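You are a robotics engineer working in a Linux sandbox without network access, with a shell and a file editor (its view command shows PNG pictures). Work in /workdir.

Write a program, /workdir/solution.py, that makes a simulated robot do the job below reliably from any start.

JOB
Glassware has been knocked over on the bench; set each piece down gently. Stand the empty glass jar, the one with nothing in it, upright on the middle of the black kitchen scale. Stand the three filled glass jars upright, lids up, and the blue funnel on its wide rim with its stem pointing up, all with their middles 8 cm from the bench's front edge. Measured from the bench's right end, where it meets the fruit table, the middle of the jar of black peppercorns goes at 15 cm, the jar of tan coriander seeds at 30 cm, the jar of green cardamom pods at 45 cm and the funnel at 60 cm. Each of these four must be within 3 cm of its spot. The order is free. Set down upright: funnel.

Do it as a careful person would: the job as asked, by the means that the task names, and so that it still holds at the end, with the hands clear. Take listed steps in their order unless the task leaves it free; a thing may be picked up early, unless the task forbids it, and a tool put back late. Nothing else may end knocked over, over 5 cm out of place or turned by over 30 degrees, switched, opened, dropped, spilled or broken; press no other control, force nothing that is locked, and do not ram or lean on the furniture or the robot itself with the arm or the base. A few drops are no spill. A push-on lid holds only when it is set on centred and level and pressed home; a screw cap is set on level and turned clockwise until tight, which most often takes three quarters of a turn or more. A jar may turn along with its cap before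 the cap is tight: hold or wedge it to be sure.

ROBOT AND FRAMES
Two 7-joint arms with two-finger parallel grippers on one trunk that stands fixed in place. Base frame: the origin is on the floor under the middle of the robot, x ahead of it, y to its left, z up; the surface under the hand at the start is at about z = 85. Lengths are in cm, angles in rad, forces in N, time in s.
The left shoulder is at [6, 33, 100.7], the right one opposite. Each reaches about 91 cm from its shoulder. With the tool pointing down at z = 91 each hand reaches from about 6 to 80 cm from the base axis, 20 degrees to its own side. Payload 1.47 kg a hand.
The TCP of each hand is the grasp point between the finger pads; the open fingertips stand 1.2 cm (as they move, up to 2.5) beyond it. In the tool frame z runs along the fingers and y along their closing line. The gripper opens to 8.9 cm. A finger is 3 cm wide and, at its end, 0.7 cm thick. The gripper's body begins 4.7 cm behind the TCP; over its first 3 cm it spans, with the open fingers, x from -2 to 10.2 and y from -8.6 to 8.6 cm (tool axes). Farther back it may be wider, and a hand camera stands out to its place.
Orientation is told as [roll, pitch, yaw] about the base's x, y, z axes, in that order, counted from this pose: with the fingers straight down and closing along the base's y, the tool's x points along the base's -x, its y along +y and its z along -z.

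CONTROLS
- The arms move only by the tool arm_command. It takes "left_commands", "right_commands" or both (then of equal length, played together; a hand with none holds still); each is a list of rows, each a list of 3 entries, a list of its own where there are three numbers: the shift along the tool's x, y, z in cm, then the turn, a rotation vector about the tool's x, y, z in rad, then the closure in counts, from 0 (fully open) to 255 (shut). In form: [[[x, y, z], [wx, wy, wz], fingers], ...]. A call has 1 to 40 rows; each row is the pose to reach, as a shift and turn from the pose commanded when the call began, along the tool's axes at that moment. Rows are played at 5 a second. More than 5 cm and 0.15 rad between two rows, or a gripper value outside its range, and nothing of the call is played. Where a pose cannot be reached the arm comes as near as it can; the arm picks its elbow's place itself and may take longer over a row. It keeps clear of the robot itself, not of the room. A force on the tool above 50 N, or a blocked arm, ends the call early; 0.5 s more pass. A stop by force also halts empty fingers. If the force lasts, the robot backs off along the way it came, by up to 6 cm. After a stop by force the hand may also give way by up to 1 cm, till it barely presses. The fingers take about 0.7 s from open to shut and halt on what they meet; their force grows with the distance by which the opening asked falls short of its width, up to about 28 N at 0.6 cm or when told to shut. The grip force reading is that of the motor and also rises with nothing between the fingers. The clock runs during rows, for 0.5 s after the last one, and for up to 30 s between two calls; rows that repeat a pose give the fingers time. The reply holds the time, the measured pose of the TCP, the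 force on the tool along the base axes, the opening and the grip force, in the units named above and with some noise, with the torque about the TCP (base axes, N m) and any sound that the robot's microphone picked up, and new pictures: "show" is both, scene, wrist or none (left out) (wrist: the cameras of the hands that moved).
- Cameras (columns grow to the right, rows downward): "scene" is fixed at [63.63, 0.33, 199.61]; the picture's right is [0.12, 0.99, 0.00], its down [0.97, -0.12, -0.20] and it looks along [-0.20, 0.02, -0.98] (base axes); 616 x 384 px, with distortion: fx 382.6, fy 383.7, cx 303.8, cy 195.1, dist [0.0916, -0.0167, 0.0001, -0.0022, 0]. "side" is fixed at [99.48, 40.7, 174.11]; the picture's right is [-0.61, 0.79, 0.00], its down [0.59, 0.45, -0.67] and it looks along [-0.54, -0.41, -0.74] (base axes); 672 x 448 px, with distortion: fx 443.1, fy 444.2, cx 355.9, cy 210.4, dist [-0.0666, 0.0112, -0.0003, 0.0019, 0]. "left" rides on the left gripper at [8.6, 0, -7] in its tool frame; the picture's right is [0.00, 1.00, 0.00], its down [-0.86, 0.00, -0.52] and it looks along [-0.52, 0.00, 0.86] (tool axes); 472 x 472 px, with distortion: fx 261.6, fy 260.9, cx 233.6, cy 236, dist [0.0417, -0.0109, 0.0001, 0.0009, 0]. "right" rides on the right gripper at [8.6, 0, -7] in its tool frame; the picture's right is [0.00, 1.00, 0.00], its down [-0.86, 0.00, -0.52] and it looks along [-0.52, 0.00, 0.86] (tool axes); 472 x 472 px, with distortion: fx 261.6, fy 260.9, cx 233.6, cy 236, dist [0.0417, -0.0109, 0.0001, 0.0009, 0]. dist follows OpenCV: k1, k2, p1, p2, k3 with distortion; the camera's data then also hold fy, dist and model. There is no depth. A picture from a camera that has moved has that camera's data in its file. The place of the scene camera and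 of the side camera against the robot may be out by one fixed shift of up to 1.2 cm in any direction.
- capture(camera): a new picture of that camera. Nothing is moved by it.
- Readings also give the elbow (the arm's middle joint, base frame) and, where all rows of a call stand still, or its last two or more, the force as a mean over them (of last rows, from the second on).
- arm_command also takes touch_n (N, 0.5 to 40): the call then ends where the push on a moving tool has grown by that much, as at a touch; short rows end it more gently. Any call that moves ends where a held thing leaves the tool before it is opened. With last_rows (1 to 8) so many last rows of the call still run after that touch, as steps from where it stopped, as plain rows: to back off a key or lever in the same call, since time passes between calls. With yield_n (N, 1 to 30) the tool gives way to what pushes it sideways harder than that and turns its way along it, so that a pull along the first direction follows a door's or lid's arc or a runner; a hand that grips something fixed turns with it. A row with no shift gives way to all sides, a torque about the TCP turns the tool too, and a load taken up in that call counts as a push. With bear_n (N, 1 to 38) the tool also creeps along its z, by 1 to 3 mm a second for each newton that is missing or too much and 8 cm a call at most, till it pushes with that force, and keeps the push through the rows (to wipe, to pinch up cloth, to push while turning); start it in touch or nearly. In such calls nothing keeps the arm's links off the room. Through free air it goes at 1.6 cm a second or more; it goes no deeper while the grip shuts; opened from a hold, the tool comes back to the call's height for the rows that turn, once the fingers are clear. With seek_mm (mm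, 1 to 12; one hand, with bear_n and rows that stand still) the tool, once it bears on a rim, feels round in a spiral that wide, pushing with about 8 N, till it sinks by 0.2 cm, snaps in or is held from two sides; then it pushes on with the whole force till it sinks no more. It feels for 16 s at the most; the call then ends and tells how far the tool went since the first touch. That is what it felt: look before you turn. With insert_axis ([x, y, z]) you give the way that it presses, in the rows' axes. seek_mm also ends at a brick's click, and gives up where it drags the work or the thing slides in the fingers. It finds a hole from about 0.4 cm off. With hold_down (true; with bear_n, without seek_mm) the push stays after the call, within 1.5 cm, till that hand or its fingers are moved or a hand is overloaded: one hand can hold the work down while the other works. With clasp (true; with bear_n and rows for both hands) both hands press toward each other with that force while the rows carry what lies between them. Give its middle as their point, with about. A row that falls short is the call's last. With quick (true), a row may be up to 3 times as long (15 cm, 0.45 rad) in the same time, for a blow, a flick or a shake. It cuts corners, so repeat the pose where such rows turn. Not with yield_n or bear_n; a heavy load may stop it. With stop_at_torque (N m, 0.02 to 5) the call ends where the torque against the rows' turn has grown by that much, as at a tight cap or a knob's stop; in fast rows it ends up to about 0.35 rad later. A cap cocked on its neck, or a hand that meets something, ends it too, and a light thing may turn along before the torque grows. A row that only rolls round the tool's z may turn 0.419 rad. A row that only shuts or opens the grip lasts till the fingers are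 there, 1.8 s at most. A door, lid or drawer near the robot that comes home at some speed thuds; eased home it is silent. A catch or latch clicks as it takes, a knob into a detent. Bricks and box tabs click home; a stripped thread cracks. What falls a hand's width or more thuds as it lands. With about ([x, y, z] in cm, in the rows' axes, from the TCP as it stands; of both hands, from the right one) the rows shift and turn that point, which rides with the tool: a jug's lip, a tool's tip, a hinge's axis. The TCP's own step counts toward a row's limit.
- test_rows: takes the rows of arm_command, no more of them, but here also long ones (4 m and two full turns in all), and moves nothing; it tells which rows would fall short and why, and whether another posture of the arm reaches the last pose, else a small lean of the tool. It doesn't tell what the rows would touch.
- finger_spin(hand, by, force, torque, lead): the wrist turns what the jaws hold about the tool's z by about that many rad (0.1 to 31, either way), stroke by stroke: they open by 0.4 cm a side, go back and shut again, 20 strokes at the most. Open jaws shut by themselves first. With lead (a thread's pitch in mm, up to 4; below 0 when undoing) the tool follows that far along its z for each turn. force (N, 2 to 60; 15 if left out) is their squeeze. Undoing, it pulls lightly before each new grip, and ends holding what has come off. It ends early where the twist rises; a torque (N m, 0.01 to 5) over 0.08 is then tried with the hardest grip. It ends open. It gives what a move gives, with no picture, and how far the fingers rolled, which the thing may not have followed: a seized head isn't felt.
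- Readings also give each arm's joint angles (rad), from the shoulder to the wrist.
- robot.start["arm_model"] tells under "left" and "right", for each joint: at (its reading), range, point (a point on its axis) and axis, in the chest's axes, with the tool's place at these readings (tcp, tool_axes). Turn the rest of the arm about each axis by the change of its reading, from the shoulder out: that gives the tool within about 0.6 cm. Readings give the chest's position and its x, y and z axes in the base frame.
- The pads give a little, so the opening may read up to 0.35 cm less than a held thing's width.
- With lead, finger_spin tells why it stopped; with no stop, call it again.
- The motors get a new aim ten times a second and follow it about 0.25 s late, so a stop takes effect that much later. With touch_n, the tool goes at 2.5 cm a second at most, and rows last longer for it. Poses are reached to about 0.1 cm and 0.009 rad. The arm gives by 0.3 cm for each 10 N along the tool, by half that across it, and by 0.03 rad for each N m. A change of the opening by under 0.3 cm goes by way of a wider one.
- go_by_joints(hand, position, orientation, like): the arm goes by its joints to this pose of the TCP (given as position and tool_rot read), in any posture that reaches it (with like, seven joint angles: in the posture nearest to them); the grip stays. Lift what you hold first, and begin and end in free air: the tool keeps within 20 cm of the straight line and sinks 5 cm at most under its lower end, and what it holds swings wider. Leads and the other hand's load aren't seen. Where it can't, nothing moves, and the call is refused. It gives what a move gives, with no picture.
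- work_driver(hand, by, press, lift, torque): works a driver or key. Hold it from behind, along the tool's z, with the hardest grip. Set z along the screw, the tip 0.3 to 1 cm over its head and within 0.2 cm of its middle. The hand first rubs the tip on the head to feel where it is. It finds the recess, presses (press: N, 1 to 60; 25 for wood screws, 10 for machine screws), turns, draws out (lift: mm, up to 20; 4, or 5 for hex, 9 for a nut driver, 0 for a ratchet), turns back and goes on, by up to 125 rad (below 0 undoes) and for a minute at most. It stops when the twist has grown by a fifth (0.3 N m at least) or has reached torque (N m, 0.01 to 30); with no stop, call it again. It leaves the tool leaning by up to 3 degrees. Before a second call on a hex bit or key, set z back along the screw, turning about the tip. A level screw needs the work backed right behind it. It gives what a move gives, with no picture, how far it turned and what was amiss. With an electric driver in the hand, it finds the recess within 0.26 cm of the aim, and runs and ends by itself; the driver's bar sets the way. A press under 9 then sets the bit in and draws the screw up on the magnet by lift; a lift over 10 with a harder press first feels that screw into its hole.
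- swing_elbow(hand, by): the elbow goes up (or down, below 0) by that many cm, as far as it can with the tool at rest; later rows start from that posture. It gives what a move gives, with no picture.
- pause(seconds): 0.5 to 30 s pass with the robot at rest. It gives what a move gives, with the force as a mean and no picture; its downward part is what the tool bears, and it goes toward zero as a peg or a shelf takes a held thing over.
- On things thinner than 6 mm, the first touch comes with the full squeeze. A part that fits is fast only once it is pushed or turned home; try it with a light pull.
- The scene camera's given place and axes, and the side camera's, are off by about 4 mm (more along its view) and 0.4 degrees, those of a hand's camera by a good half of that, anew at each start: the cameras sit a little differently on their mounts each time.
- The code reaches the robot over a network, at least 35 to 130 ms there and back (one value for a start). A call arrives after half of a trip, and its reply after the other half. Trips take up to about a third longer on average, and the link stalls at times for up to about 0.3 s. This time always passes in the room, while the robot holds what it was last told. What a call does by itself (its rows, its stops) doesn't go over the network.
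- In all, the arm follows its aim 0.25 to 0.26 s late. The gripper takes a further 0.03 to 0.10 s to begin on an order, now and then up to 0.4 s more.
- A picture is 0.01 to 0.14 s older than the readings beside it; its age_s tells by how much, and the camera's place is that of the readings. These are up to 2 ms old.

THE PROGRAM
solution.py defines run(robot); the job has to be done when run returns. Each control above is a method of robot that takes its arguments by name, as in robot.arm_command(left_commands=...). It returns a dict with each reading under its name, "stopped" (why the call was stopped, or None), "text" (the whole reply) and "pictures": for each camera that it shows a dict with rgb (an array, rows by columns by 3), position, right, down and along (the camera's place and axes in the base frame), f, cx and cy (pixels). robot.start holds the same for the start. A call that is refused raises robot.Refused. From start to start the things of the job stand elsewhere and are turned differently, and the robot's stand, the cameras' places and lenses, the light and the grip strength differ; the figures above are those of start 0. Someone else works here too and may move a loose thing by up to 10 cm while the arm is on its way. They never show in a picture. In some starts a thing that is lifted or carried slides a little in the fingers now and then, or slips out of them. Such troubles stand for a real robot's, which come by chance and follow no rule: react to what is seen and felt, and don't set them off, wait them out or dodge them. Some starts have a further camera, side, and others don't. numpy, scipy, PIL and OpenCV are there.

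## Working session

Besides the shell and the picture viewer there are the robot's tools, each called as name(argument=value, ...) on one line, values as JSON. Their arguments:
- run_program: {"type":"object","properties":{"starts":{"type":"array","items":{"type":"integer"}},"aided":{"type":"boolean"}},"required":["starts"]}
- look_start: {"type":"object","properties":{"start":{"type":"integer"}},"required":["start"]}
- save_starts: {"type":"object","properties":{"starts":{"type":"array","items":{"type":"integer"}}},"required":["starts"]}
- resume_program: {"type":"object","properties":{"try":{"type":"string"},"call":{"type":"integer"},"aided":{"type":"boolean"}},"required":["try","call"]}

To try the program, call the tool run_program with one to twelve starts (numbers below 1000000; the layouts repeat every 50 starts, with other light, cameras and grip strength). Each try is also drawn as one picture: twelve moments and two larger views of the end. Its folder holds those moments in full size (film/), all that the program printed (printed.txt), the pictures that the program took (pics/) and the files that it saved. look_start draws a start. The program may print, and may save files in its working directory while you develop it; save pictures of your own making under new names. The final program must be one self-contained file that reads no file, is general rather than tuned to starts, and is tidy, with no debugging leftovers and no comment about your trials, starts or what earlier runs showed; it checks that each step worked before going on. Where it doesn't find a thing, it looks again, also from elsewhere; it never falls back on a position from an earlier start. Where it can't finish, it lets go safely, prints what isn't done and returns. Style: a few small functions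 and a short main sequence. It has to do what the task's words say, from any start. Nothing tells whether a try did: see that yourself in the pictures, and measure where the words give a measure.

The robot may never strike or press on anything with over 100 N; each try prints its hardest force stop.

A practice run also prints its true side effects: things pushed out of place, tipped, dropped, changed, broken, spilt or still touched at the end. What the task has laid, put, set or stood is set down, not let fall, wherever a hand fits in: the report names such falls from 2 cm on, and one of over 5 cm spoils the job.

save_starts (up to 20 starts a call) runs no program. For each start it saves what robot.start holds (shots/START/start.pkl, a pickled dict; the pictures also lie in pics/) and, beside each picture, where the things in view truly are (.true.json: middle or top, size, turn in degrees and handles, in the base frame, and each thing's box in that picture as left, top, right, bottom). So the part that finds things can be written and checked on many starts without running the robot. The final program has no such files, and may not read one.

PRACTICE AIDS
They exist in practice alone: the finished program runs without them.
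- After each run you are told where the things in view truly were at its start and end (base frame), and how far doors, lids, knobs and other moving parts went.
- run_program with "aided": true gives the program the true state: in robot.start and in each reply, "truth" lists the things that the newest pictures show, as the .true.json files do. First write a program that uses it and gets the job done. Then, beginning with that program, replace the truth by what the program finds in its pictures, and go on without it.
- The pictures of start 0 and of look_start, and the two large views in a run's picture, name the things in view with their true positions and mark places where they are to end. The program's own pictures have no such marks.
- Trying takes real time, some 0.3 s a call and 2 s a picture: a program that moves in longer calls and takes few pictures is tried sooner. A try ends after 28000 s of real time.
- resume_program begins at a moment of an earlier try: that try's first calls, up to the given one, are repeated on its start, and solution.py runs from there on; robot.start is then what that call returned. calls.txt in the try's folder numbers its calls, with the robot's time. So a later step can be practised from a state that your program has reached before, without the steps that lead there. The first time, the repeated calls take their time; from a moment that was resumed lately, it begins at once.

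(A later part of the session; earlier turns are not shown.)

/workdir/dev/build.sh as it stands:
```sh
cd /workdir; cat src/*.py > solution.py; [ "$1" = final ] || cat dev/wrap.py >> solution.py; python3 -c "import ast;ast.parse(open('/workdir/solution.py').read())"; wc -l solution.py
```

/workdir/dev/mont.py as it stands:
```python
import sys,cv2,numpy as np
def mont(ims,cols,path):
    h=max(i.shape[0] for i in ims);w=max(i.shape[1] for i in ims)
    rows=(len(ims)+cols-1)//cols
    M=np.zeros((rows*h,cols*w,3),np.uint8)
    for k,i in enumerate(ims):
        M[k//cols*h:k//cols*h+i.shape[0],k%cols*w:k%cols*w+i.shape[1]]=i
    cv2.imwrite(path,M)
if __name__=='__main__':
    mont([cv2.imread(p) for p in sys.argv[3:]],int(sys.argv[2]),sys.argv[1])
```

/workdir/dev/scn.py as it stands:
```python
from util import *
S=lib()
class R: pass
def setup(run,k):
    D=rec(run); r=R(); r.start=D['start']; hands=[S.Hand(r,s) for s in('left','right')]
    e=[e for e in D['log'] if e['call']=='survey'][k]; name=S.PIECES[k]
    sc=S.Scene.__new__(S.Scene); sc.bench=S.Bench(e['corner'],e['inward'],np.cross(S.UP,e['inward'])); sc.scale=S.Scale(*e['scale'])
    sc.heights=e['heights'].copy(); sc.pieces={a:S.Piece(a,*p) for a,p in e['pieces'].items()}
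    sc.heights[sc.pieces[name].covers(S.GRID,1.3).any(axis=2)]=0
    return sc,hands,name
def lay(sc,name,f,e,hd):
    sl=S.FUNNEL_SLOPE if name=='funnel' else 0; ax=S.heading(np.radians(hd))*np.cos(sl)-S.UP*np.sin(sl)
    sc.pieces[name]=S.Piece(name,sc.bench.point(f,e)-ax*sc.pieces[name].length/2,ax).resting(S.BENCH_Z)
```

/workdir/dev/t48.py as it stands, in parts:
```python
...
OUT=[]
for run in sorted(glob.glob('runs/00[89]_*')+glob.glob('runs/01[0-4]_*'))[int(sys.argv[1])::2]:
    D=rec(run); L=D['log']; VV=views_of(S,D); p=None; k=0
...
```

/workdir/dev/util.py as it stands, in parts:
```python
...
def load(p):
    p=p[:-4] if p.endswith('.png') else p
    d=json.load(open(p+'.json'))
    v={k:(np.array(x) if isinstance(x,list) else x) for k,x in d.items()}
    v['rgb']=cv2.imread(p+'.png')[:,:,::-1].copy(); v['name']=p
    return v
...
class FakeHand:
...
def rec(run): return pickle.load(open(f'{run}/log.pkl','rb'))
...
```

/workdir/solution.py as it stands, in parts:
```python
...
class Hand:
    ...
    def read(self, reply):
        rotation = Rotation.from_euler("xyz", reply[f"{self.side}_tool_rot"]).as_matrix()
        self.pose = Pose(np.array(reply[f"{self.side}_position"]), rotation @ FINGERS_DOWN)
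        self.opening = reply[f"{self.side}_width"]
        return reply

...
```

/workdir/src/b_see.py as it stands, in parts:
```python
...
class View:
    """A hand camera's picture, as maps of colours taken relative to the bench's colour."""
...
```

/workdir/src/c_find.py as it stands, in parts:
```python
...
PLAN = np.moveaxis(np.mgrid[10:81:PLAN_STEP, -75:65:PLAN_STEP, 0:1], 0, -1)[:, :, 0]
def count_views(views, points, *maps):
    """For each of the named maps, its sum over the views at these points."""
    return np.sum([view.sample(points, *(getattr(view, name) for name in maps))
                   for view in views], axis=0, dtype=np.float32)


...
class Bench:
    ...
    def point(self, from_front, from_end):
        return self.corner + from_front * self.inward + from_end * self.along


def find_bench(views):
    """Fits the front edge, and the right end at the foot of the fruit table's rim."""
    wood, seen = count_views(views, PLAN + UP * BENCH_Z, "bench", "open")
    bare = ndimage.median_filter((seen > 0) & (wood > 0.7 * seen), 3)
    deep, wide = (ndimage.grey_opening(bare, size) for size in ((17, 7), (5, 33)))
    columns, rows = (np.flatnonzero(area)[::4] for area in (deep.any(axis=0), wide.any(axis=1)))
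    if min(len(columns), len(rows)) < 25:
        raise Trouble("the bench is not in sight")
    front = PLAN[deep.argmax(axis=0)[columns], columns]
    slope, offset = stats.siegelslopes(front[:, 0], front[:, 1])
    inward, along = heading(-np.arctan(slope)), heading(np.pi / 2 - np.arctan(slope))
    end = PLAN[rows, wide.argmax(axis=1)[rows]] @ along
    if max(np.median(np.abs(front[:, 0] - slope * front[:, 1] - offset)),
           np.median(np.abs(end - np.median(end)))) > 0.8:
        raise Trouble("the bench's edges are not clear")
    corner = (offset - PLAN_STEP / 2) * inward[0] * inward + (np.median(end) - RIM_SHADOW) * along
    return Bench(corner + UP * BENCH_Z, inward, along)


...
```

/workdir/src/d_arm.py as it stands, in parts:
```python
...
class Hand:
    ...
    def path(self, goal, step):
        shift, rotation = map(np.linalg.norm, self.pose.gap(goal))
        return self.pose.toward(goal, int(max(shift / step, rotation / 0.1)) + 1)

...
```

resume_program(try="016_start36", call=131, aided=false)

```text
start 36: the program ran to its end; ended at 1476 s after 494 calls; force stops 0; side effects: none; picture: runs/018_start36/film.png
truly, at the start (base frame, cm): glass spice jar middle [48.1, 6.9, 87.7], turned -90.0 degrees; kitchen scale pan top [35.8, 33.0, 86.8], turned -90.0 degrees; glass spice jar middle [49.1, -8.9, 87.7], turned -90.0 degrees; packing bench top [35.0, 55.0, 85.0], turned -90.0 degrees; glass spice jar middle [57.0, -20.2, 87.7], turned 0.0 degrees; glass spice jar middle [67.9, -19.0, 89.6], turned 66.0 degrees; funnel middle [68.3, 24.4, 87.4], turned -8.0 degrees; lid middle [43.9, 6.9, 87.7], turned -90.0 degrees; kitchen scale tare button middle [25.4, 27.5, 86.9], slid to -0.0 (shut 0.0, open 0.2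); kitchen scale middle [34.0, 33.0, 85.9], turned -90.0 degrees; lid middle [44.9, -8.9, 87.7], turned -90.0 degrees; cash box key middle [54.6, -2.7, 87.6], turned to -90.0 degrees (shut 0.0, open -90.0)
truly, at the end (base frame, cm): glass spice jar middle [41.2, 19.0, 87.7], turned 102.0 degrees; kitchen scale pan top [35.8, 33.0, 86.8], turned -90.0 degrees; glass spice jar middle [30.4, -2.1, 89.6], turned -106.0 degrees; packing bench top [35.0, 55.0, 85.0], turned -90.0 degrees; glass spice jar middle [30.4, -16.7, 89.6], turned -69.0 degrees; glass spice jar middle [30.3, -31.7, 89.6], turned 99.0 degrees; funnel middle [29.9, 14.0, 91.2], turned 119.0 degrees; lid middle [30.3, -31.7, 93.9], turned 99.0 degrees; kitchen scale tare button middle [25.4, 27.5, 86.9], slid to -0.0 (shut 0.0, open 0.2); kitchen scale middle [34.0, 33.0, 85.9], turned -90.0 degrees; lid middle [37.1, 18.1, 87.7], turned 102.0 degrees; papaya middle [54.7, -63.2, 94.7], turned -172.0 degrees; papaya middle [38.4, -64.5, 86.1], turned 89.0 degrees; papaya middle [30.3, -65.3, 84.5], turned -90.0 degrees; lid middle [30.4, -16.7, 93.9], turned -69.0 degrees
truly, parts that move: kitchen scale tare button slides from 0 (shut) to 2 (open) mm: -0 at the start, -0 to -0 on the way, -0 at the end; cash box key turns from 0 (shut) to -90 (open) degrees: -90 at the start, -90 to -90 on the way, -90 at the end; cash box lid turns from 0 (shut) to 105 (open) degrees: -0 at the start, -0 to -0 on the way, -0 at the end; second top base unit drawer slides from 0 (shut) to 475 (open) mm: 0 at the start, 0 to 0 on the way, 0 at the end; second second base unit drawer slides from 0 (shut) to 475 (open) mm: 0 at the start, 0 to 0 on the way, 0 at the end; top base unit drawer slides from 0 (shut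) to 475 (open) mm: 0 at the start, 0 to 0 on the way, 0 at the end
Looking again, as the bench's edges or the scale are not in sight
Looking again, as the bench's edges or the scale are not in sight
Looking again, as the bench's edges or the scale are not in sight
Looking again, as the bench's edges or the scale are not in sight
Looking again, as the bench's edges or the scale are not in sight
Looking again, as the bench's edges or the scale are not in sight
Looking again, as the bench's edges or the scale are not in sight
Looking again, as the bench's edges or the scale are not in sight
Looking again, as the bench's edges or the scale are not in sight
Looking again, as the bench's edges or the scale are not in sight
Looking again, as the bench's edges or the scale are not in sight
Looking again, as the bench's edges or the scale are not in sight
Looking again, as the bench's edges or the scale are not in sight
Looking again, as the bench's edges or the scale are not in sight
Looking again, as the bench's edges or the scale are not in sight
Looking again, as the bench's edges or the scale are not in sight
Looking again, as the bench's edges or the scale are not in sight
Looking again, as the bench's edges or the scale are not in sight
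Looking again, as the bench's edges or the scale are not in sight
Looking again, as the bench's edges or the scale are not in sight
Looking again, as the bench's edges or the scale are not in sight
Looking again, as the bench's edges or the scale are not in sight
Looking again, as the bench's edges or the scale are not in sight
Looking again, as the bench's edges or the scale are not in sight
Looking again, as the bench's edges or the scale are not in sight
Looking again, as the bench's edges or the scale are not in sight
Not in place: pepper jar, coriander jar, cardamom jar, empty jar, funnel
```

```bash
cd /workdir && cat > dev/t49.py <<'E'
from scn import *
import sys,re
from scipy import ndimage
def V(p):
    v=load(p); return S.View(v,FakeHand(v,8.88))
OUT=[]
runs=sorted(glob.glob('runs/00[89]_*')+glob.glob('runs/01[0-7]_*'))
for run in runs[int(sys.argv[1])::2]:
    n=sorted({int(os.path.basename(p)[:3]) for p in glob.glob(run+'/pics/*_left.png') if os.path.exists(p.replace('_left','_right'))}-{0})
    for tag,N in(('first',n[:5]),('last',n[-5:])):
        if len(N)<5: continue
        W=[V('%s/pics/%03d_%s'%(run,k,s)) for k in N for s in('left','right')]
        wood,seen=S.count_views(W,S.PLAN+S.UP*85,'bench','open'); OUT.append((run[5:],tag,wood.astype(np.int8),seen.astype(np.int8)))
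pickle.dump(OUT,open(f'out/bn{sys.argv[1]}.pkl','wb'))
E
export OMP_NUM_THREADS=1; python3 dev/t49.py 0 & python3 dev/t49.py 1; wait; cat > dev/t50.py <<'E'
from scn import *
from scipy import ndimage
F=pickle.load(open('out/bn0.pkl','rb'))+pickle.load(open('out/bn1.pkl','rb')); print(len(F))
if __name__=='__main__':
  ims=[]
  for run,tag,wood,seen in F:
    if run in('016_start36','016_start41'):
        bare=ndimage.median_filter((seen>0)&(wood>.7*seen),3); deep=ndimage.grey_opening(bare,(17,7))
        im=np.dstack([bare*120+deep*120]*3).astype(np.uint8); c=np.flatnonzero(deep.any(0))[::4]; im[deep.argmax(0)[c],c]=(0,0,255); im[deep.argmax(0)[c]-1,c]=(0,0,255); ims.append(im)
  mont(ims,2,'out/a.png')
E
python3 dev/t50.py
```

```text
100
```

View /workdir/out/a.png

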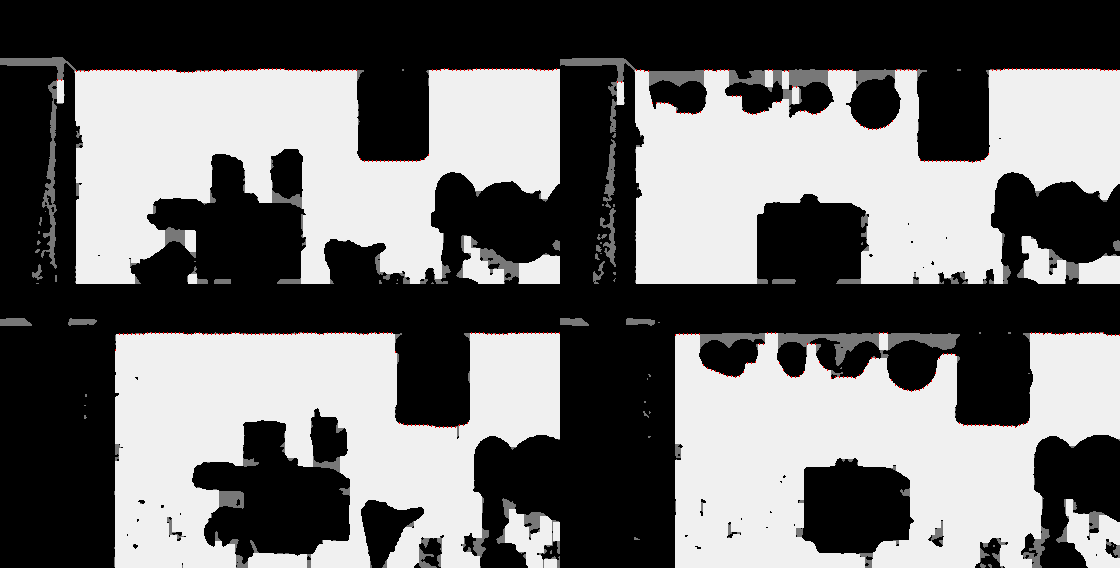

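```bash
cd /workdir && cat > dev/t51.py <<'E'
from t50 import *
import sys
R={}
for run,tag,wood,seen in F:
    S.count_views=lambda *a:(wood.astype(np.float32),seen.astype(np.float32))
    try: b=S.find_bench(None); R[run,tag]=np.r_[b.point(8,15)[:2],b.point(8,60)[:2]]
    except S.Trouble: R[run,tag]=None
pickle.dump(R,open(sys.argv[1],'wb')); print({t:sum(v is None for k,v in R.items() if k[1]==t) for t in('first','last')})
E
python3 dev/t51.py out/old.pkl; python3 - <<'E'
p='src/c_find.py'; s=open(p).read()
s=s.replace('''def find_bench(views):''','''def in_line(points):
    """The largest set of these points that lies on one line, roughly along y."""
    offsets = points[:, 0] - np.outer(np.linspace(-0.2, 0.2, 81), points[:, 1])
    sets = (np.abs(offsets[:, :, None] - offsets[:, None]) < 0.5).reshape(-1, len(points))
    return points[sets[sets.sum(axis=1).argmax()]]


def find_bench(views):''')
s=s.replace('''    front = PLAN[deep.argmax(axis=0)[columns], columns]
''','''    front = in_line(PLAN[deep.argmax(axis=0)[columns], columns])
''')
s=s.replace('''    if max(np.median(np.abs(front[:, 0] - slope * front[:, 1] - offset)),
           np.median(np.abs(end - np.median(end)))) > 0.8:
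''','''    if len(front) < 25 or np.median(np.abs(end - np.median(end))) > 0.8:
''')
open(p,'w').write(s)
E
python3 dev/t51.py out/new.pkl; python3 - <<'E'
import pickle,numpy as np
np.set_printoptions(precision=2,suppress=True)
O,N=(pickle.load(open(f'out/{n}.pkl','rb')) for n in('old','new'))
print('new-old first',np.abs([N[k]-O[k] for k in O if k[1]=='first']).max(0))
d=np.array([N[k]-N[k[0],'first'] for k in N if k[1]=='last' and N[k] is not None]); print('last-first',np.abs(d).max(0),d.mean(0))
E
sh dev/build.sh final; sed -n '/^def in_line/,/^@dataclass/p' solution.py
```

```text
100
{'first': 0, 'last': 48}
100
{'first': 0, 'last': 0}
new-old first [0.26 0.17 0.37 0.17]
last-first [0.5  0.28 0.5  0.28] [ 0.11 -0.01  0.1  -0.01]
992 solution.py
def in_line(points):
    """The largest set of these points that lies on one line, roughly along y."""
    offsets = points[:, 0] - np.outer(np.linspace(-0.2, 0.2, 81), points[:, 1])
    sets = (np.abs(offsets[:, :, None] - offsets[:, None]) < 0.5).reshape(-1, len(points))
    return points[sets[sets.sum(axis=1).argmax()]]


def find_bench(views):
    """Fits the front edge, and the right end at the foot of the fruit table's rim."""
    wood, seen = count_views(views, PLAN + UP * BENCH_Z, "bench", "open")
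    bare = ndimage.median_filter((seen > 0) & (wood > 0.7 * seen), 3)
    deep, wide = (ndimage.grey_opening(bare, size) for size in ((17, 7), (5, 33)))
    columns, rows = (np.flatnonzero(area)[::4] for area in (deep.any(axis=0), wide.any(axis=1)))
    if min(len(columns), len(rows)) < 25:
        raise Trouble("the bench is not in sight")
    front = in_line(PLAN[deep.argmax(axis=0)[columns], columns])
    slope, offset = stats.siegelslopes(front[:, 0], front[:, 1])
    inward, along = heading(-np.arctan(slope)), heading(np.pi / 2 - np.arctan(slope))
    end = PLAN[rows, wide.argmax(axis=1)[rows]] @ along
    if len(front) < 25 or np.median(np.abs(end - np.median(end))) > 0.8:
        raise Trouble("the bench's edges are not clear")
    corner = (offset - PLAN_STEP / 2) * inward[0] * inward + (np.median(end) - RIM_SHADOW) * along
    return Bench(corner + UP * BENCH_Z, inward, along)


@dataclass
```

```bash
cd /workdir && python3 - <<'E'
import sys; sys.path.insert(0,'dev')
from util import *
O,N=(pickle.load(open(f'out/{n}.pkl','rb')) for n in('old','new')); E={'old':[],'new':[]}
for run,tag in O:
    if tag=='first' and os.path.exists(f'runs/{run}/log.pkl'):
        B=[t for t in rec('runs/'+run)['start']['truth'] if t['name']=='packing bench'][0]['top']; T=[B[0]-5,B[1]-87,B[0]-5,B[1]-42]
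        E['old'].append(O[run,tag]-T); E['new'].append(N[run,tag]-T)
for k,v in E.items(): print(k,len(v),'max',np.abs(v).max(0),'mean',np.mean(v,0))
E
md5sum solution.py
```

```text
old 37 max [0.88 0.83 0.51 0.82] mean [0.07 0.02 0.14 0.02]
new 37 max [0.81 0.79 0.46 0.79] mean [ 0.05 -0.01  0.07 -0.01]
b78deee0a68b938c0ad4328aaa0e32f3  solution.py
```

resume_program(try="016_start36", call=131, aided=false)

```text
start 36: the program ran to its end; ended at 691 s after 143 calls; force stops 0; side effects: none; picture: runs/019_start36/film.png
truly, at the start (base frame, cm): glass spice jar middle [48.1, 6.9, 87.7], turned -90.0 degrees; kitchen scale pan top [35.8, 33.0, 86.8], turned -90.0 degrees; glass spice jar middle [49.1, -8.9, 87.7], turned -90.0 degrees; packing bench top [35.0, 55.0, 85.0], turned -90.0 degrees; glass spice jar middle [57.0, -20.2, 87.7], turned 0.0 degrees; glass spice jar middle [67.9, -19.0, 89.6], turned 66.0 degrees; funnel middle [68.3, 24.4, 87.4], turned -8.0 degrees; lid middle [43.9, 6.9, 87.7], turned -90.0 degrees; kitchen scale tare button middle [25.4, 27.5, 86.9], slid to -0.0 (shut 0.0, open 0.2); kitchen scale middle [34.0, 33.0, 85.9], turned -90.0 degrees; lid middle [44.9, -8.9, 87.7], turned -90.0 degrees; cash box key middle [54.6, -2.7, 87.6], turned to -90.0 degrees (shut 0.0, open -90.0)
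truly, at the end (base frame, cm): glass spice jar middle [35.4, 32.8, 91.4], turned 19.0 degrees; kitchen scale pan top [35.8, 33.0, 86.8], turned -90.0 degrees; glass spice jar middle [30.0, -2.0, 89.6], turned -105.0 degrees; packing bench top [35.0, 55.0, 85.0], turned -90.0 degrees; glass spice jar middle [29.9, -16.6, 89.6], turned -70.0 degrees; glass spice jar middle [30.3, -31.8, 89.6], turned 100.0 degrees; funnel middle [29.6, 14.0, 91.2], turned 114.0 degrees; lid middle [35.4, 32.8, 95.7], turned 19.0 degrees; lid middle [30.3, -31.8, 93.9], turned 100.0 degrees; kitchen scale middle [34.0, 33.0, 85.9], turned -90.0 degrees; lid middle [29.9, -16.6, 93.9], turned -70.0 degrees; kitchen scale tare button middle [25.4, 27.5, 86.9], slid to -0.0 (shut 0.0, open 0.2); papaya middle [54.7, -63.2, 94.7], turned -172.0 degrees; flour scoop middle [59.0, 47.5, 87.1], turned 0.0 degrees; papaya middle [38.4, -64.5, 86.1], turned 89.0 degrees; chickpea tub middle [57.0, 60.0, 88.8], turned -90.0 degrees
truly, parts that move: kitchen scale tare button slides from 0 (shut) to 2 (open) mm: -0 at the start, -0 to -0 on the way, -0 at the end; cash box key turns from 0 (shut) to -90 (open) degrees: -90 at the start, -90 to -90 on the way, -90 at the end; cash box lid turns from 0 (shut) to 105 (open) degrees: -0 at the start, -0 to -0 on the way, -0 at the end
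All five pieces are in place.
```

```bash
cd /workdir && md5sum solution.py && cat src/*.py | md5sum && rm -f solution_12of12.py.bak
```

```text
b78deee0a68b938c0ad4328aaa0e32f3  solution.py
b78deee0a68b938c0ad4328aaa0e32f3  -
```

run_program(starts=[42,43,44,45,46,47,48,49], aided=false)

```text
start 42: the program ran to its end; ended at 301 s after 121 calls; force stops 0; side effects: none; picture: runs/020_start42/film.png
truly, at the start (base frame, cm): glass spice jar middle [48.1, 6.9, 87.7], turned -90.0 degrees; kitchen scale pan top [35.8, 33.0, 86.8], turned -90.0 degrees; glass spice jar middle [49.1, -8.9, 87.7], turned -90.0 degrees; packing bench top [35.0, 55.0, 85.0], turned -90.0 degrees; glass spice jar middle [57.0, -20.2, 87.7], turned 0.0 degrees; glass spice jar middle [64.5, -20.6, 89.6], turned 15.0 degrees; funnel middle [68.3, 24.4, 87.4], turned -8.0 degrees; lid middle [43.9, 6.9, 87.7], turned -90.0 degrees; lid middle [44.9, -8.8, 87.7], turned -90.0 degrees; kitchen scale tare button middle [25.4, 27.5, 86.9], slid to -0.0 (shut 0.0, open 0.2); lid middle [64.5, -20.6, 93.9], turned 15.0 degrees; kitchen scale middle [34.0, 33.0, 85.9], turned -90.0 degrees; lid middle [57.0, -24.4, 87.7], turned 0.0 degrees; cash box key middle [54.6, -2.7, 87.6], turned to -90.0 degrees (shut 0.0, open -90.0)
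truly, at the end (base frame, cm): glass spice jar middle [35.0, 33.2, 91.4], turned -28.0 degrees; kitchen scale pan top [35.8, 33.0, 86.8], turned -90.0 degrees; glass spice jar middle [29.8, -2.0, 89.6], turned -106.0 degrees; packing bench top [35.0, 55.0, 85.0], turned -90.0 degrees; glass spice jar middle [29.9, -16.9, 89.6], turned -39.0 degrees; glass spice jar middle [29.9, -32.0, 89.6], turned 15.0 degrees; funnel middle [29.2, 13.6, 91.2], turned 148.0 degrees; lid middle [35.0, 33.2, 95.7], turned -28.0 degrees; lid middle [29.9, -32.0, 93.9], turned 15.0 degrees; lid middle [29.9, -16.9, 93.9], turned -39.0 degrees; kitchen scale middle [34.0, 33.0, 85.9], turned -90.0 degrees; kitchen scale tare button middle [25.4, 27.5, 86.9], slid to -0.0 (shut 0.0, open 0.2); papaya middle [54.7, -63.2, 94.7], turned -172.0 degrees; flour scoop middle [59.0, 47.5, 87.1], turned 0.0 degrees; papaya middle [38.4, -64.5, 86.1], turned 89.0 degrees; chickpea tub middle [57.0, 60.0, 88.8], turned -90.0 degrees
truly, parts that move: kitchen scale tare button slides from 0 (shut) to 2 (open) mm: -0 at the start, -0 to -0 on the way, -0 at the end; cash box key turns from 0 (shut) to -90 (open) degrees: -90 at the start, -90 to -90 on the way, -90 at the end; cash box lid turns from 0 (shut) to 105 (open) degrees: -0 at the start, -0 to -0 on the way, -0 at the end
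All five pieces are in place.

start 43: the program ran to its end; ended at 294 s after 121 calls; force stops 0; side effects: none; picture: runs/020_start43/film.png
truly, at the start (base frame, cm): glass spice jar middle [53.1, 6.9, 87.7], turned -90.0 degrees; kitchen scale pan top [40.8, 33.0, 86.8], turned -90.0 degrees; glass spice jar middle [54.1, -8.8, 87.7], turned -90.0 degrees; packing bench top [40.0, 55.0, 85.0], turned -90.0 degrees; glass spice jar middle [62.0, -20.1, 87.7], turned 0.0 degrees; glass spice jar middle [72.5, -20.0, 89.6], turned 101.0 degrees; funnel middle [73.3, 24.4, 87.4], turned -8.0 degrees; lid middle [48.8, 6.9, 87.7], turned -90.0 degrees; kitchen scale tare button middle [30.4, 27.5, 86.9], slid to -0.0 (shut 0.0, open 0.2); lid middle [49.9, -8.8, 87.7], turned -90.0 degrees; kitchen scale middle [39.0, 33.0, 85.9], turned -90.0 degrees
truly, at the end (base frame, cm): glass spice jar middle [40.7, 32.9, 91.4], turned -30.0 degrees; kitchen scale pan top [40.8, 33.0, 86.8], turned -90.0 degrees; glass spice jar middle [35.5, -2.5, 89.6], turned -106.0 degrees; packing bench top [40.0, 55.0, 85.0], turned -90.0 degrees; glass spice jar middle [35.1, -17.4, 89.6], turned -40.0 degrees; glass spice jar middle [35.2, -32.7, 89.6], turned 161.0 degrees; funnel middle [34.5, 13.3, 91.2], turned 145.0 degrees; lid middle [40.7, 32.9, 95.7], turned -30.0 degrees; lid middle [35.2, -32.7, 93.9], turned 161.0 degrees; lid middle [35.1, -17.4, 93.9], turned -40.0 degrees; kitchen scale middle [39.0, 33.0, 85.9], turned -90.0 degrees; kitchen scale tare button middle [30.4, 27.5, 86.9], slid to -0.0 (shut 0.0, open 0.2); papaya middle [59.7, -63.2, 94.7], turned -172.0 degrees; papaya middle [43.5, -64.5, 86.1], turned 89.0 degrees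; papaya middle [35.3, -65.3, 84.5], turned -90.0 degrees; flour scoop middle [64.0, 47.5, 87.1], turned 0.0 degrees
truly, parts that move: kitchen scale tare button slides from 0 (shut) to 2 (open) mm: -0 at the start, -0 to -0 on the way, -0 at the end; cash box lid turns from 0 (shut) to 105 (open) degrees: -0 at the start, -0 to -0 on the way, -0 at the end; cash box key turns from 0 (shut) to -90 (open) degrees: -90 at the start, -90 to -90 on the way, -90 at the end
All five pieces are in place.

start 44: the program ran to its end; ended at 292 s after 121 calls; force stops 0; side effects: none; picture: runs/020_start44/film.png
truly, at the start (base frame, cm): glass spice jar middle [48.1, 1.9, 87.7], turned -90.0 degrees; kitchen scale pan top [35.8, 28.0, 86.8], turned -90.0 degrees; glass spice jar middle [49.1, -13.9, 87.7], turned -90.0 degrees; packing bench top [35.0, 50.0, 85.0], turned -90.0 degrees; glass spice jar middle [57.0, -25.2, 87.7], turned 0.0 degrees; glass spice jar middle [70.6, -26.9, 89.6], turned 25.0 degrees; funnel middle [68.3, 19.4, 87.4], turned -8.0 degrees; lid middle [43.9, 1.9, 87.7], turned -90.0 degrees; kitchen scale tare button middle [25.4, 22.5, 86.9], slid to -0.0 (shut 0.0, open 0.2); kitchen scale middle [34.0, 28.0, 85.9], turned -90.0 degrees
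truly, at the end (base frame, cm): glass spice jar middle [35.2, 28.4, 91.4], turned -31.0 degrees; kitchen scale pan top [35.8, 28.0, 86.8], turned -90.0 degrees; glass spice jar middle [30.5, -6.7, 89.6], turned -106.0 degrees; packing bench top [35.0, 50.0, 85.0], turned -90.0 degrees; glass spice jar middle [30.4, -21.8, 89.6], turned -134.0 degrees; glass spice jar middle [30.6, -37.0, 89.6], turned 85.0 degrees; funnel middle [29.0, 8.8, 91.2], turned 145.0 degrees; lid middle [30.6, -37.0, 93.9], turned 85.0 degrees; lid middle [35.2, 28.4, 95.7], turned -31.0 degrees; lid middle [30.4, -21.8, 93.9], turned -134.0 degrees; kitchen scale middle [34.0, 28.0, 85.9], turned -90.0 degrees; kitchen scale tare button middle [25.4, 22.5, 86.9], slid to -0.0 (shut 0.0, open 0.2); flour scoop middle [59.0, 42.5, 87.1], turned 0.0 degrees; chickpea tub middle [57.0, 55.0, 88.8], turned -90.0 degrees; lid middle [30.5, -6.7, 93.9], turned -106.0 degrees; papaya middle [54.7, -68.2, 94.7], turned -172.0 degrees
truly, parts that move: kitchen scale tare button slides from 0 (shut) to 2 (open) mm: -0 at the start, -0 to -0 on the way, -0 at the end; cash box lid turns from 0 (shut) to 105 (open) degrees: -0 at the start, -0 to -0 on the way, -0 at the end; cash box key turns from 0 (shut) to -90 (open) degrees: -90 at the start, -90 to -90 on the way, -90 at the end
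All five pieces are in place.

start 45: the program ran to its end; ended at 486 s after 195 calls; force stops 0; side effects: none; picture: runs/020_start45/film.png
truly, at the start (base frame, cm): glass spice jar middle [48.1, 6.9, 87.7], turned -90.0 degrees; kitchen scale pan top [35.8, 33.0, 86.8], turned -90.0 degrees; glass spice jar middle [49.1, -8.8, 87.7], turned -90.0 degrees; packing bench top [35.0, 55.0, 85.0], turned -90.0 degrees; glass spice jar middle [57.0, -20.2, 87.7], turned 0.0 degrees; glass spice jar middle [65.0, -20.7, 89.6], turned -74.0 degrees; funnel middle [68.3, 24.4, 87.4], turned -8.0 degrees; lid middle [44.9, -8.8, 87.7], turned -90.0 degrees; lid middle [43.9, 6.9, 87.7], turned -90.0 degrees
truly, at the end (base frame, cm): glass spice jar middle [35.2, 32.7, 91.4], turned -28.0 degrees; kitchen scale pan top [35.8, 33.0, 86.8], turned -90.0 degrees; glass spice jar middle [30.3, -1.9, 89.6], turned -31.0 degrees; packing bench top [35.0, 55.0, 85.0], turned -90.0 degrees; glass spice jar middle [30.2, -17.2, 89.6], turned -162.0 degrees; glass spice jar middle [30.3, -32.1, 89.6], turned -74.0 degrees; funnel middle [30.9, 13.3, 91.2], turned 45.0 degrees; lid middle [35.2, 32.7, 95.7], turned -28.0 degrees; lid middle [30.3, -32.1, 93.9], turned -74.0 degrees; kitchen scale middle [34.0, 33.0, 85.9], turned -90.0 degrees; lid middle [30.2, -17.2, 93.9], turned -162.0 degrees; kitchen scale tare button middle [25.4, 27.5, 86.9], slid to -0.0 (shut 0.0, open 0.2); papaya middle [54.7, -63.2, 94.7], turned -172.0 degrees; flour scoop middle [59.0, 47.5, 87.1], turned 0.0 degrees; papaya middle [38.4, -64.5, 86.1], turned 89.0 degrees; chickpea tub middle [57.0, 60.0, 88.8], turned -90.0 degrees
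truly, parts that move: kitchen scale tare button slides from 0 (shut) to 2 (open) mm: -0 at the start, -0 to -0 on the way, -0 at the end; cash box lid turns from 0 (shut) to 105 (open) degrees: -0 at the start, -0 to -0 on the way, -0 at the end; cash box key turns from 0 (shut) to -90 (open) degrees: -90 at the start, -90 to -90 on the way, -90 at the end
Looking again, as the cardamom jar has slipped
Looking again, as the right hand did not arrive: stopped in row 3 (right hand): the held thing left the tool; the commanded pose is now the measured one
Looking again, as the left hand did not arrive: stopped in row 5 (left hand): the held thing left the tool; the commanded pose is now the measured one
Looking again, as the left hand did not arrive: stopped in row 12 (left hand): the held thing left the tool; the commanded pose is now the measured one
All five pieces are in place.

start 46: the program ran to its end; ended at 305 s after 121 calls; force stops 0; side effects: none; picture: runs/020_start46/film.png
truly, at the start (base frame, cm): glass spice jar middle [48.1, 11.9, 87.7], turned -90.0 degrees; kitchen scale pan top [35.8, 38.0, 86.8], turned -90.0 degrees; glass spice jar middle [49.1, -3.9, 87.7], turned -90.0 degrees; packing bench top [35.0, 60.0, 85.0], turned -90.0 degrees; glass spice jar middle [57.0, -15.2, 87.7], turned 0.0 degrees; glass spice jar middle [70.3, -14.6, 89.6], turned -69.0 degrees; funnel middle [68.3, 29.4, 87.4], turned -8.0 degrees; lid middle [43.9, 11.9, 87.7], turned -90.0 degrees; lid middle [44.9, -3.9, 87.7], turned -90.0 degrees; cash box key middle [54.6, 2.3, 87.6], turned to -90.0 degrees (shut 0.0, open -90.0); kitchen scale tare button middle [25.4, 32.5, 86.9], slid to -0.0 (shut 0.0, open 0.2); cash box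 lid middle [62.9, 2.0, 91.6], turned to -0.0 degrees (shut 0.0, open 105.0)
truly, at the end (base frame, cm): glass spice jar middle [35.6, 38.2, 91.4], turned -31.0 degrees; kitchen scale pan top [35.8, 38.0, 86.8], turned -90.0 degrees; glass spice jar middle [29.9, 3.5, 89.6], turned -105.0 degrees; packing bench top [35.0, 60.0, 85.0], turned -90.0 degrees; glass spice jar middle [29.8, -11.4, 89.6], turned -131.0 degrees; glass spice jar middle [29.8, -26.5, 89.6], turned -9.0 degrees; funnel middle [29.4, 19.0, 91.2], turned 147.0 degrees; lid middle [35.6, 38.2, 95.7], turned -31.0 degrees; lid middle [29.8, -26.5, 93.9], turned -9.0 degrees; kitchen scale middle [34.0, 38.0, 85.9], turned -90.0 degrees; kitchen scale tare button middle [25.4, 32.5, 86.9], slid to -0.0 (shut 0.0, open 0.2); papaya middle [54.7, -58.2, 94.7], turned -172.0 degrees; lid middle [29.8, -11.4, 93.9], turned -131.0 degrees; papaya middle [38.4, -59.5, 86.1], turned 89.0 degrees; papaya middle [30.3, -60.3, 84.5], turned -90.0 degrees; flour scoop middle [59.0, 52.5, 87.1], turned 0.0 degrees
truly, parts that move: cash box key turns from 0 (shut) to -90 (open) degrees: -90 at the start, -90 to -90 on the way, -90 at the end; kitchen scale tare button slides from 0 (shut) to 2 (open) mm: -0 at the start, -0 to -0 on the way, -0 at the end; cash box lid turns from 0 (shut) to 105 (open) degrees: -0 at the start, -0 to -0 on the way, -0 at the end
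All five pieces are in place.

start 47: the program ran to its end; ended at 302 s after 121 calls; force stops 0; side effects: none; picture: runs/020_start47/film.png
truly, at the start (base frame, cm): glass spice jar middle [48.1, 1.9, 87.7], turned -90.0 degrees; kitchen scale pan top [35.8, 28.0, 86.8], turned -90.0 degrees; glass spice jar middle [49.1, -13.8, 87.7], turned -90.0 degrees; packing bench top [35.0, 50.0, 85.0], turned -90.0 degrees; glass spice jar middle [57.0, -25.1, 87.7], turned 0.0 degrees; glass spice jar middle [66.1, -25.7, 89.6], turned 83.0 degrees; funnel middle [68.3, 19.4, 87.4], turned -8.0 degrees; lid middle [44.9, -13.8, 87.7], turned -90.0 degrees; lid middle [43.8, 1.9, 87.7], turned -90.0 degrees; kitchen scale tare button middle [25.4, 22.5, 86.9], slid to -0.0 (shut 0.0, open 0.2); kitchen scale middle [34.0, 28.0, 85.9], turned -90.0 degrees
truly, at the end (base frame, cm): glass spice jar middle [35.0, 28.2, 91.4], turned -28.0 degrees; kitchen scale pan top [35.8, 28.0, 86.8], turned -90.0 degrees; glass spice jar middle [30.4, -6.8, 89.6], turned -105.0 degrees; packing bench top [35.0, 50.0, 85.0], turned -90.0 degrees; glass spice jar middle [30.1, -21.4, 89.6], turned -71.0 degrees; glass spice jar middle [30.3, -36.8, 89.6], turned 112.0 degrees; funnel middle [29.8, 9.1, 91.2], turned 148.0 degrees; lid middle [30.3, -36.8, 93.9], turned 112.0 degrees; lid middle [35.0, 28.2, 95.7], turned -28.0 degrees; lid middle [30.1, -21.4, 93.9], turned -71.0 degrees; kitchen scale middle [34.0, 28.0, 85.9], turned -90.0 degrees; kitchen scale tare button middle [25.4, 22.5, 86.9], slid to -0.0 (shut 0.0, open 0.2); flour scoop middle [59.0, 42.5, 87.1], turned 0.0 degrees; chickpea tub middle [57.0, 55.0, 88.8], turned -90.0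 degrees; papaya middle [54.7, -68.2, 94.7], turned -172.0 degrees; lid middle [30.4, -6.8, 93.9], turned -105.0 degrees
truly, parts that move: kitchen scale tare button slides from 0 (shut) to 2 (open) mm: -0 at the start, -0 to -0 on the way, -0 at the end; cash box lid turns from 0 (shut) to 105 (open) degrees: -0 at the start, -0 to -0 on the way, -0 at the end; cash box key turns from 0 (shut) to -90 (open) degrees: -90 at the start, -90 to -90 on the way, -90 at the end
All five pieces are in place.

start 48: the program ran to its end; ended at 337 s after 140 calls; force stops 0; side effects: none; picture: runs/020_start48/film.png
truly, at the start (base frame, cm): glass spice jar middle [48.1, 1.9, 87.7], turned -90.0 degrees; kitchen scale pan top [35.8, 28.0, 86.8], turned -90.0 degrees; glass spice jar middle [49.1, -13.8, 87.7], turned -90.0 degrees; packing bench top [35.0, 50.0, 85.0], turned -90.0 degrees; glass spice jar middle [57.0, -25.2, 87.7], turned 0.0 degrees; glass spice jar middle [66.0, -28.3, 89.6], turned -53.0 degrees; funnel middle [68.3, 19.4, 87.4], turned -8.0 degrees; lid middle [43.9, 1.9, 87.7], turned -90.0 degrees; kitchen scale tare button middle [25.4, 22.5, 86.9], slid to -0.0 (shut 0.0, open 0.2); lid middle [44.9, -13.8, 87.7], turned -90.0 degrees; kitchen scale middle [34.0, 28.0, 85.9], turned -90.0 degrees
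truly, at the end (base frame, cm): glass spice jar middle [35.3, 28.2, 91.4], turned -24.0 degrees; kitchen scale pan top [35.8, 28.0, 86.8], turned -90.0 degrees; glass spice jar middle [30.2, -7.0, 89.6], turned -103.0 degrees; packing bench top [35.0, 50.0, 85.0], turned -90.0 degrees; glass spice jar middle [30.1, -21.7, 89.6], turned -70.0 degrees; glass spice jar middle [30.2, -37.0, 89.6], turned 45.0 degrees; funnel middle [30.4, 8.8, 91.2], turned 66.0 degrees; lid middle [30.2, -37.0, 93.9], turned 45.0 degrees; lid middle [35.3, 28.2, 95.7], turned -24.0 degrees; lid middle [30.1, -21.7, 93.9], turned -70.0 degrees; kitchen scale middle [34.0, 28.0, 85.9], turned -90.0 degrees; kitchen scale tare button middle [25.4, 22.5, 86.9], slid to -0.0 (shut 0.0, open 0.2); flour scoop middle [59.0, 42.5, 87.1], turned 0.0 degrees; chickpea tub middle [57.0, 55.0, 88.8], turned -90.0 degrees; lid middle [30.2, -7.0, 93.9], turned -103.0 degrees; papaya middle [54.7, -68.2, 94.7], turned -172.0 degrees
truly, parts that move: kitchen scale tare button slides from 0 (shut) to 2 (open) mm: -0 at the start, -0 to -0 on the way, -0 at the end; cash box lid turns from 0 (shut) to 105 (open) degrees: -0 at the start, -0 to -0 on the way, -0 at the end; cash box key turns from 0 (shut) to -90 (open) degrees: -90 at the start, -90 to -90 on the way, -90 at the end
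Looking again, as the left hand did not arrive: stopped in row 3 (left hand): the held thing left the tool; the commanded pose is now the measured one
All five pieces are in place.

start 49: the program ran to its end; ended at 362 s after 140 calls; force stops 0; side effects: none; picture: runs/020_start49/film.png
truly, at the start (base frame, cm): glass spice jar middle [48.1, 6.9, 87.7], turned -90.0 degrees; kitchen scale pan top [35.8, 33.0, 86.8], turned -90.0 degrees; glass spice jar middle [49.1, -8.9, 87.7], turned -90.0 degrees; packing bench top [35.0, 55.0, 85.0], turned -90.0 degrees; glass spice jar middle [57.0, -20.2, 87.7], turned 0.0 degrees; glass spice jar middle [70.8, -23.5, 89.6], turned 62.0 degrees; funnel middle [68.3, 24.4, 87.4], turned -8.0 degrees; lid middle [43.9, 6.9, 87.7], turned -90.0 degrees; lid middle [44.9, -8.8, 87.7], turned -90.0 degrees; kitchen scale tare button middle [25.4, 27.5, 86.9], slid to -0.0 (shut 0.0, open 0.2); kitchen scale middle [34.0, 33.0, 85.9], turned -90.0 degrees; lid middle [57.0, -24.4, 87.7], turned 0.0 degrees; cash box key middle [54.6, -2.7, 87.6], turned to -90.0 degrees (shut 0.0, open -90.0)
truly, at the end (base frame, cm): glass spice jar middle [35.2, 33.0, 91.4], turned -29.0 degrees; kitchen scale pan top [35.8, 33.0, 86.8], turned -90.0 degrees; glass spice jar middle [30.4, -1.9, 89.6], turned -43.0 degrees; packing bench top [35.0, 55.0, 85.0], turned -90.0 degrees; glass spice jar middle [30.3, -16.9, 89.6], turned -39.0 degrees; glass spice jar middle [30.4, -31.8, 89.6], turned 3.0 degrees; funnel middle [29.6, 13.6, 91.2], turned 148.0 degrees; lid middle [35.2, 33.0, 95.7], turned -29.0 degrees; lid middle [30.4, -31.8, 93.9], turned 3.0 degrees; lid middle [30.3, -16.9, 93.9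], turned -39.0 degrees; kitchen scale middle [34.0, 33.0, 85.9], turned -90.0 degrees; kitchen scale tare button middle [25.4, 27.5, 86.9], slid to -0.0 (shut 0.0, open 0.2); papaya middle [54.7, -63.2, 94.7], turned -172.0 degrees; flour scoop middle [59.0, 47.5, 87.1], turned 0.0 degrees; papaya middle [38.4, -64.5, 86.1], turned 89.0 degrees; chickpea tub middle [57.0, 60.0, 88.8], turned -90.0 degrees
truly, parts that move: kitchen scale tare button slides from 0 (shut) to 2 (open) mm: -0 at the start, -0 to -0 on the way, -0 at the end; cash box key turns from 0 (shut) to -90 (open) degrees: -90 at the start, -90 to -90 on the way, -90 at the end; cash box lid turns from 0 (shut) to 105 (open) degrees: -0 at the start, -0 to -0 on the way, -0 at the end
Looking again, as the left hand did not arrive: stopped in row 10 (left hand): the held thing left the tool; the commanded pose is now the measured one
All five pieces are in place.
```

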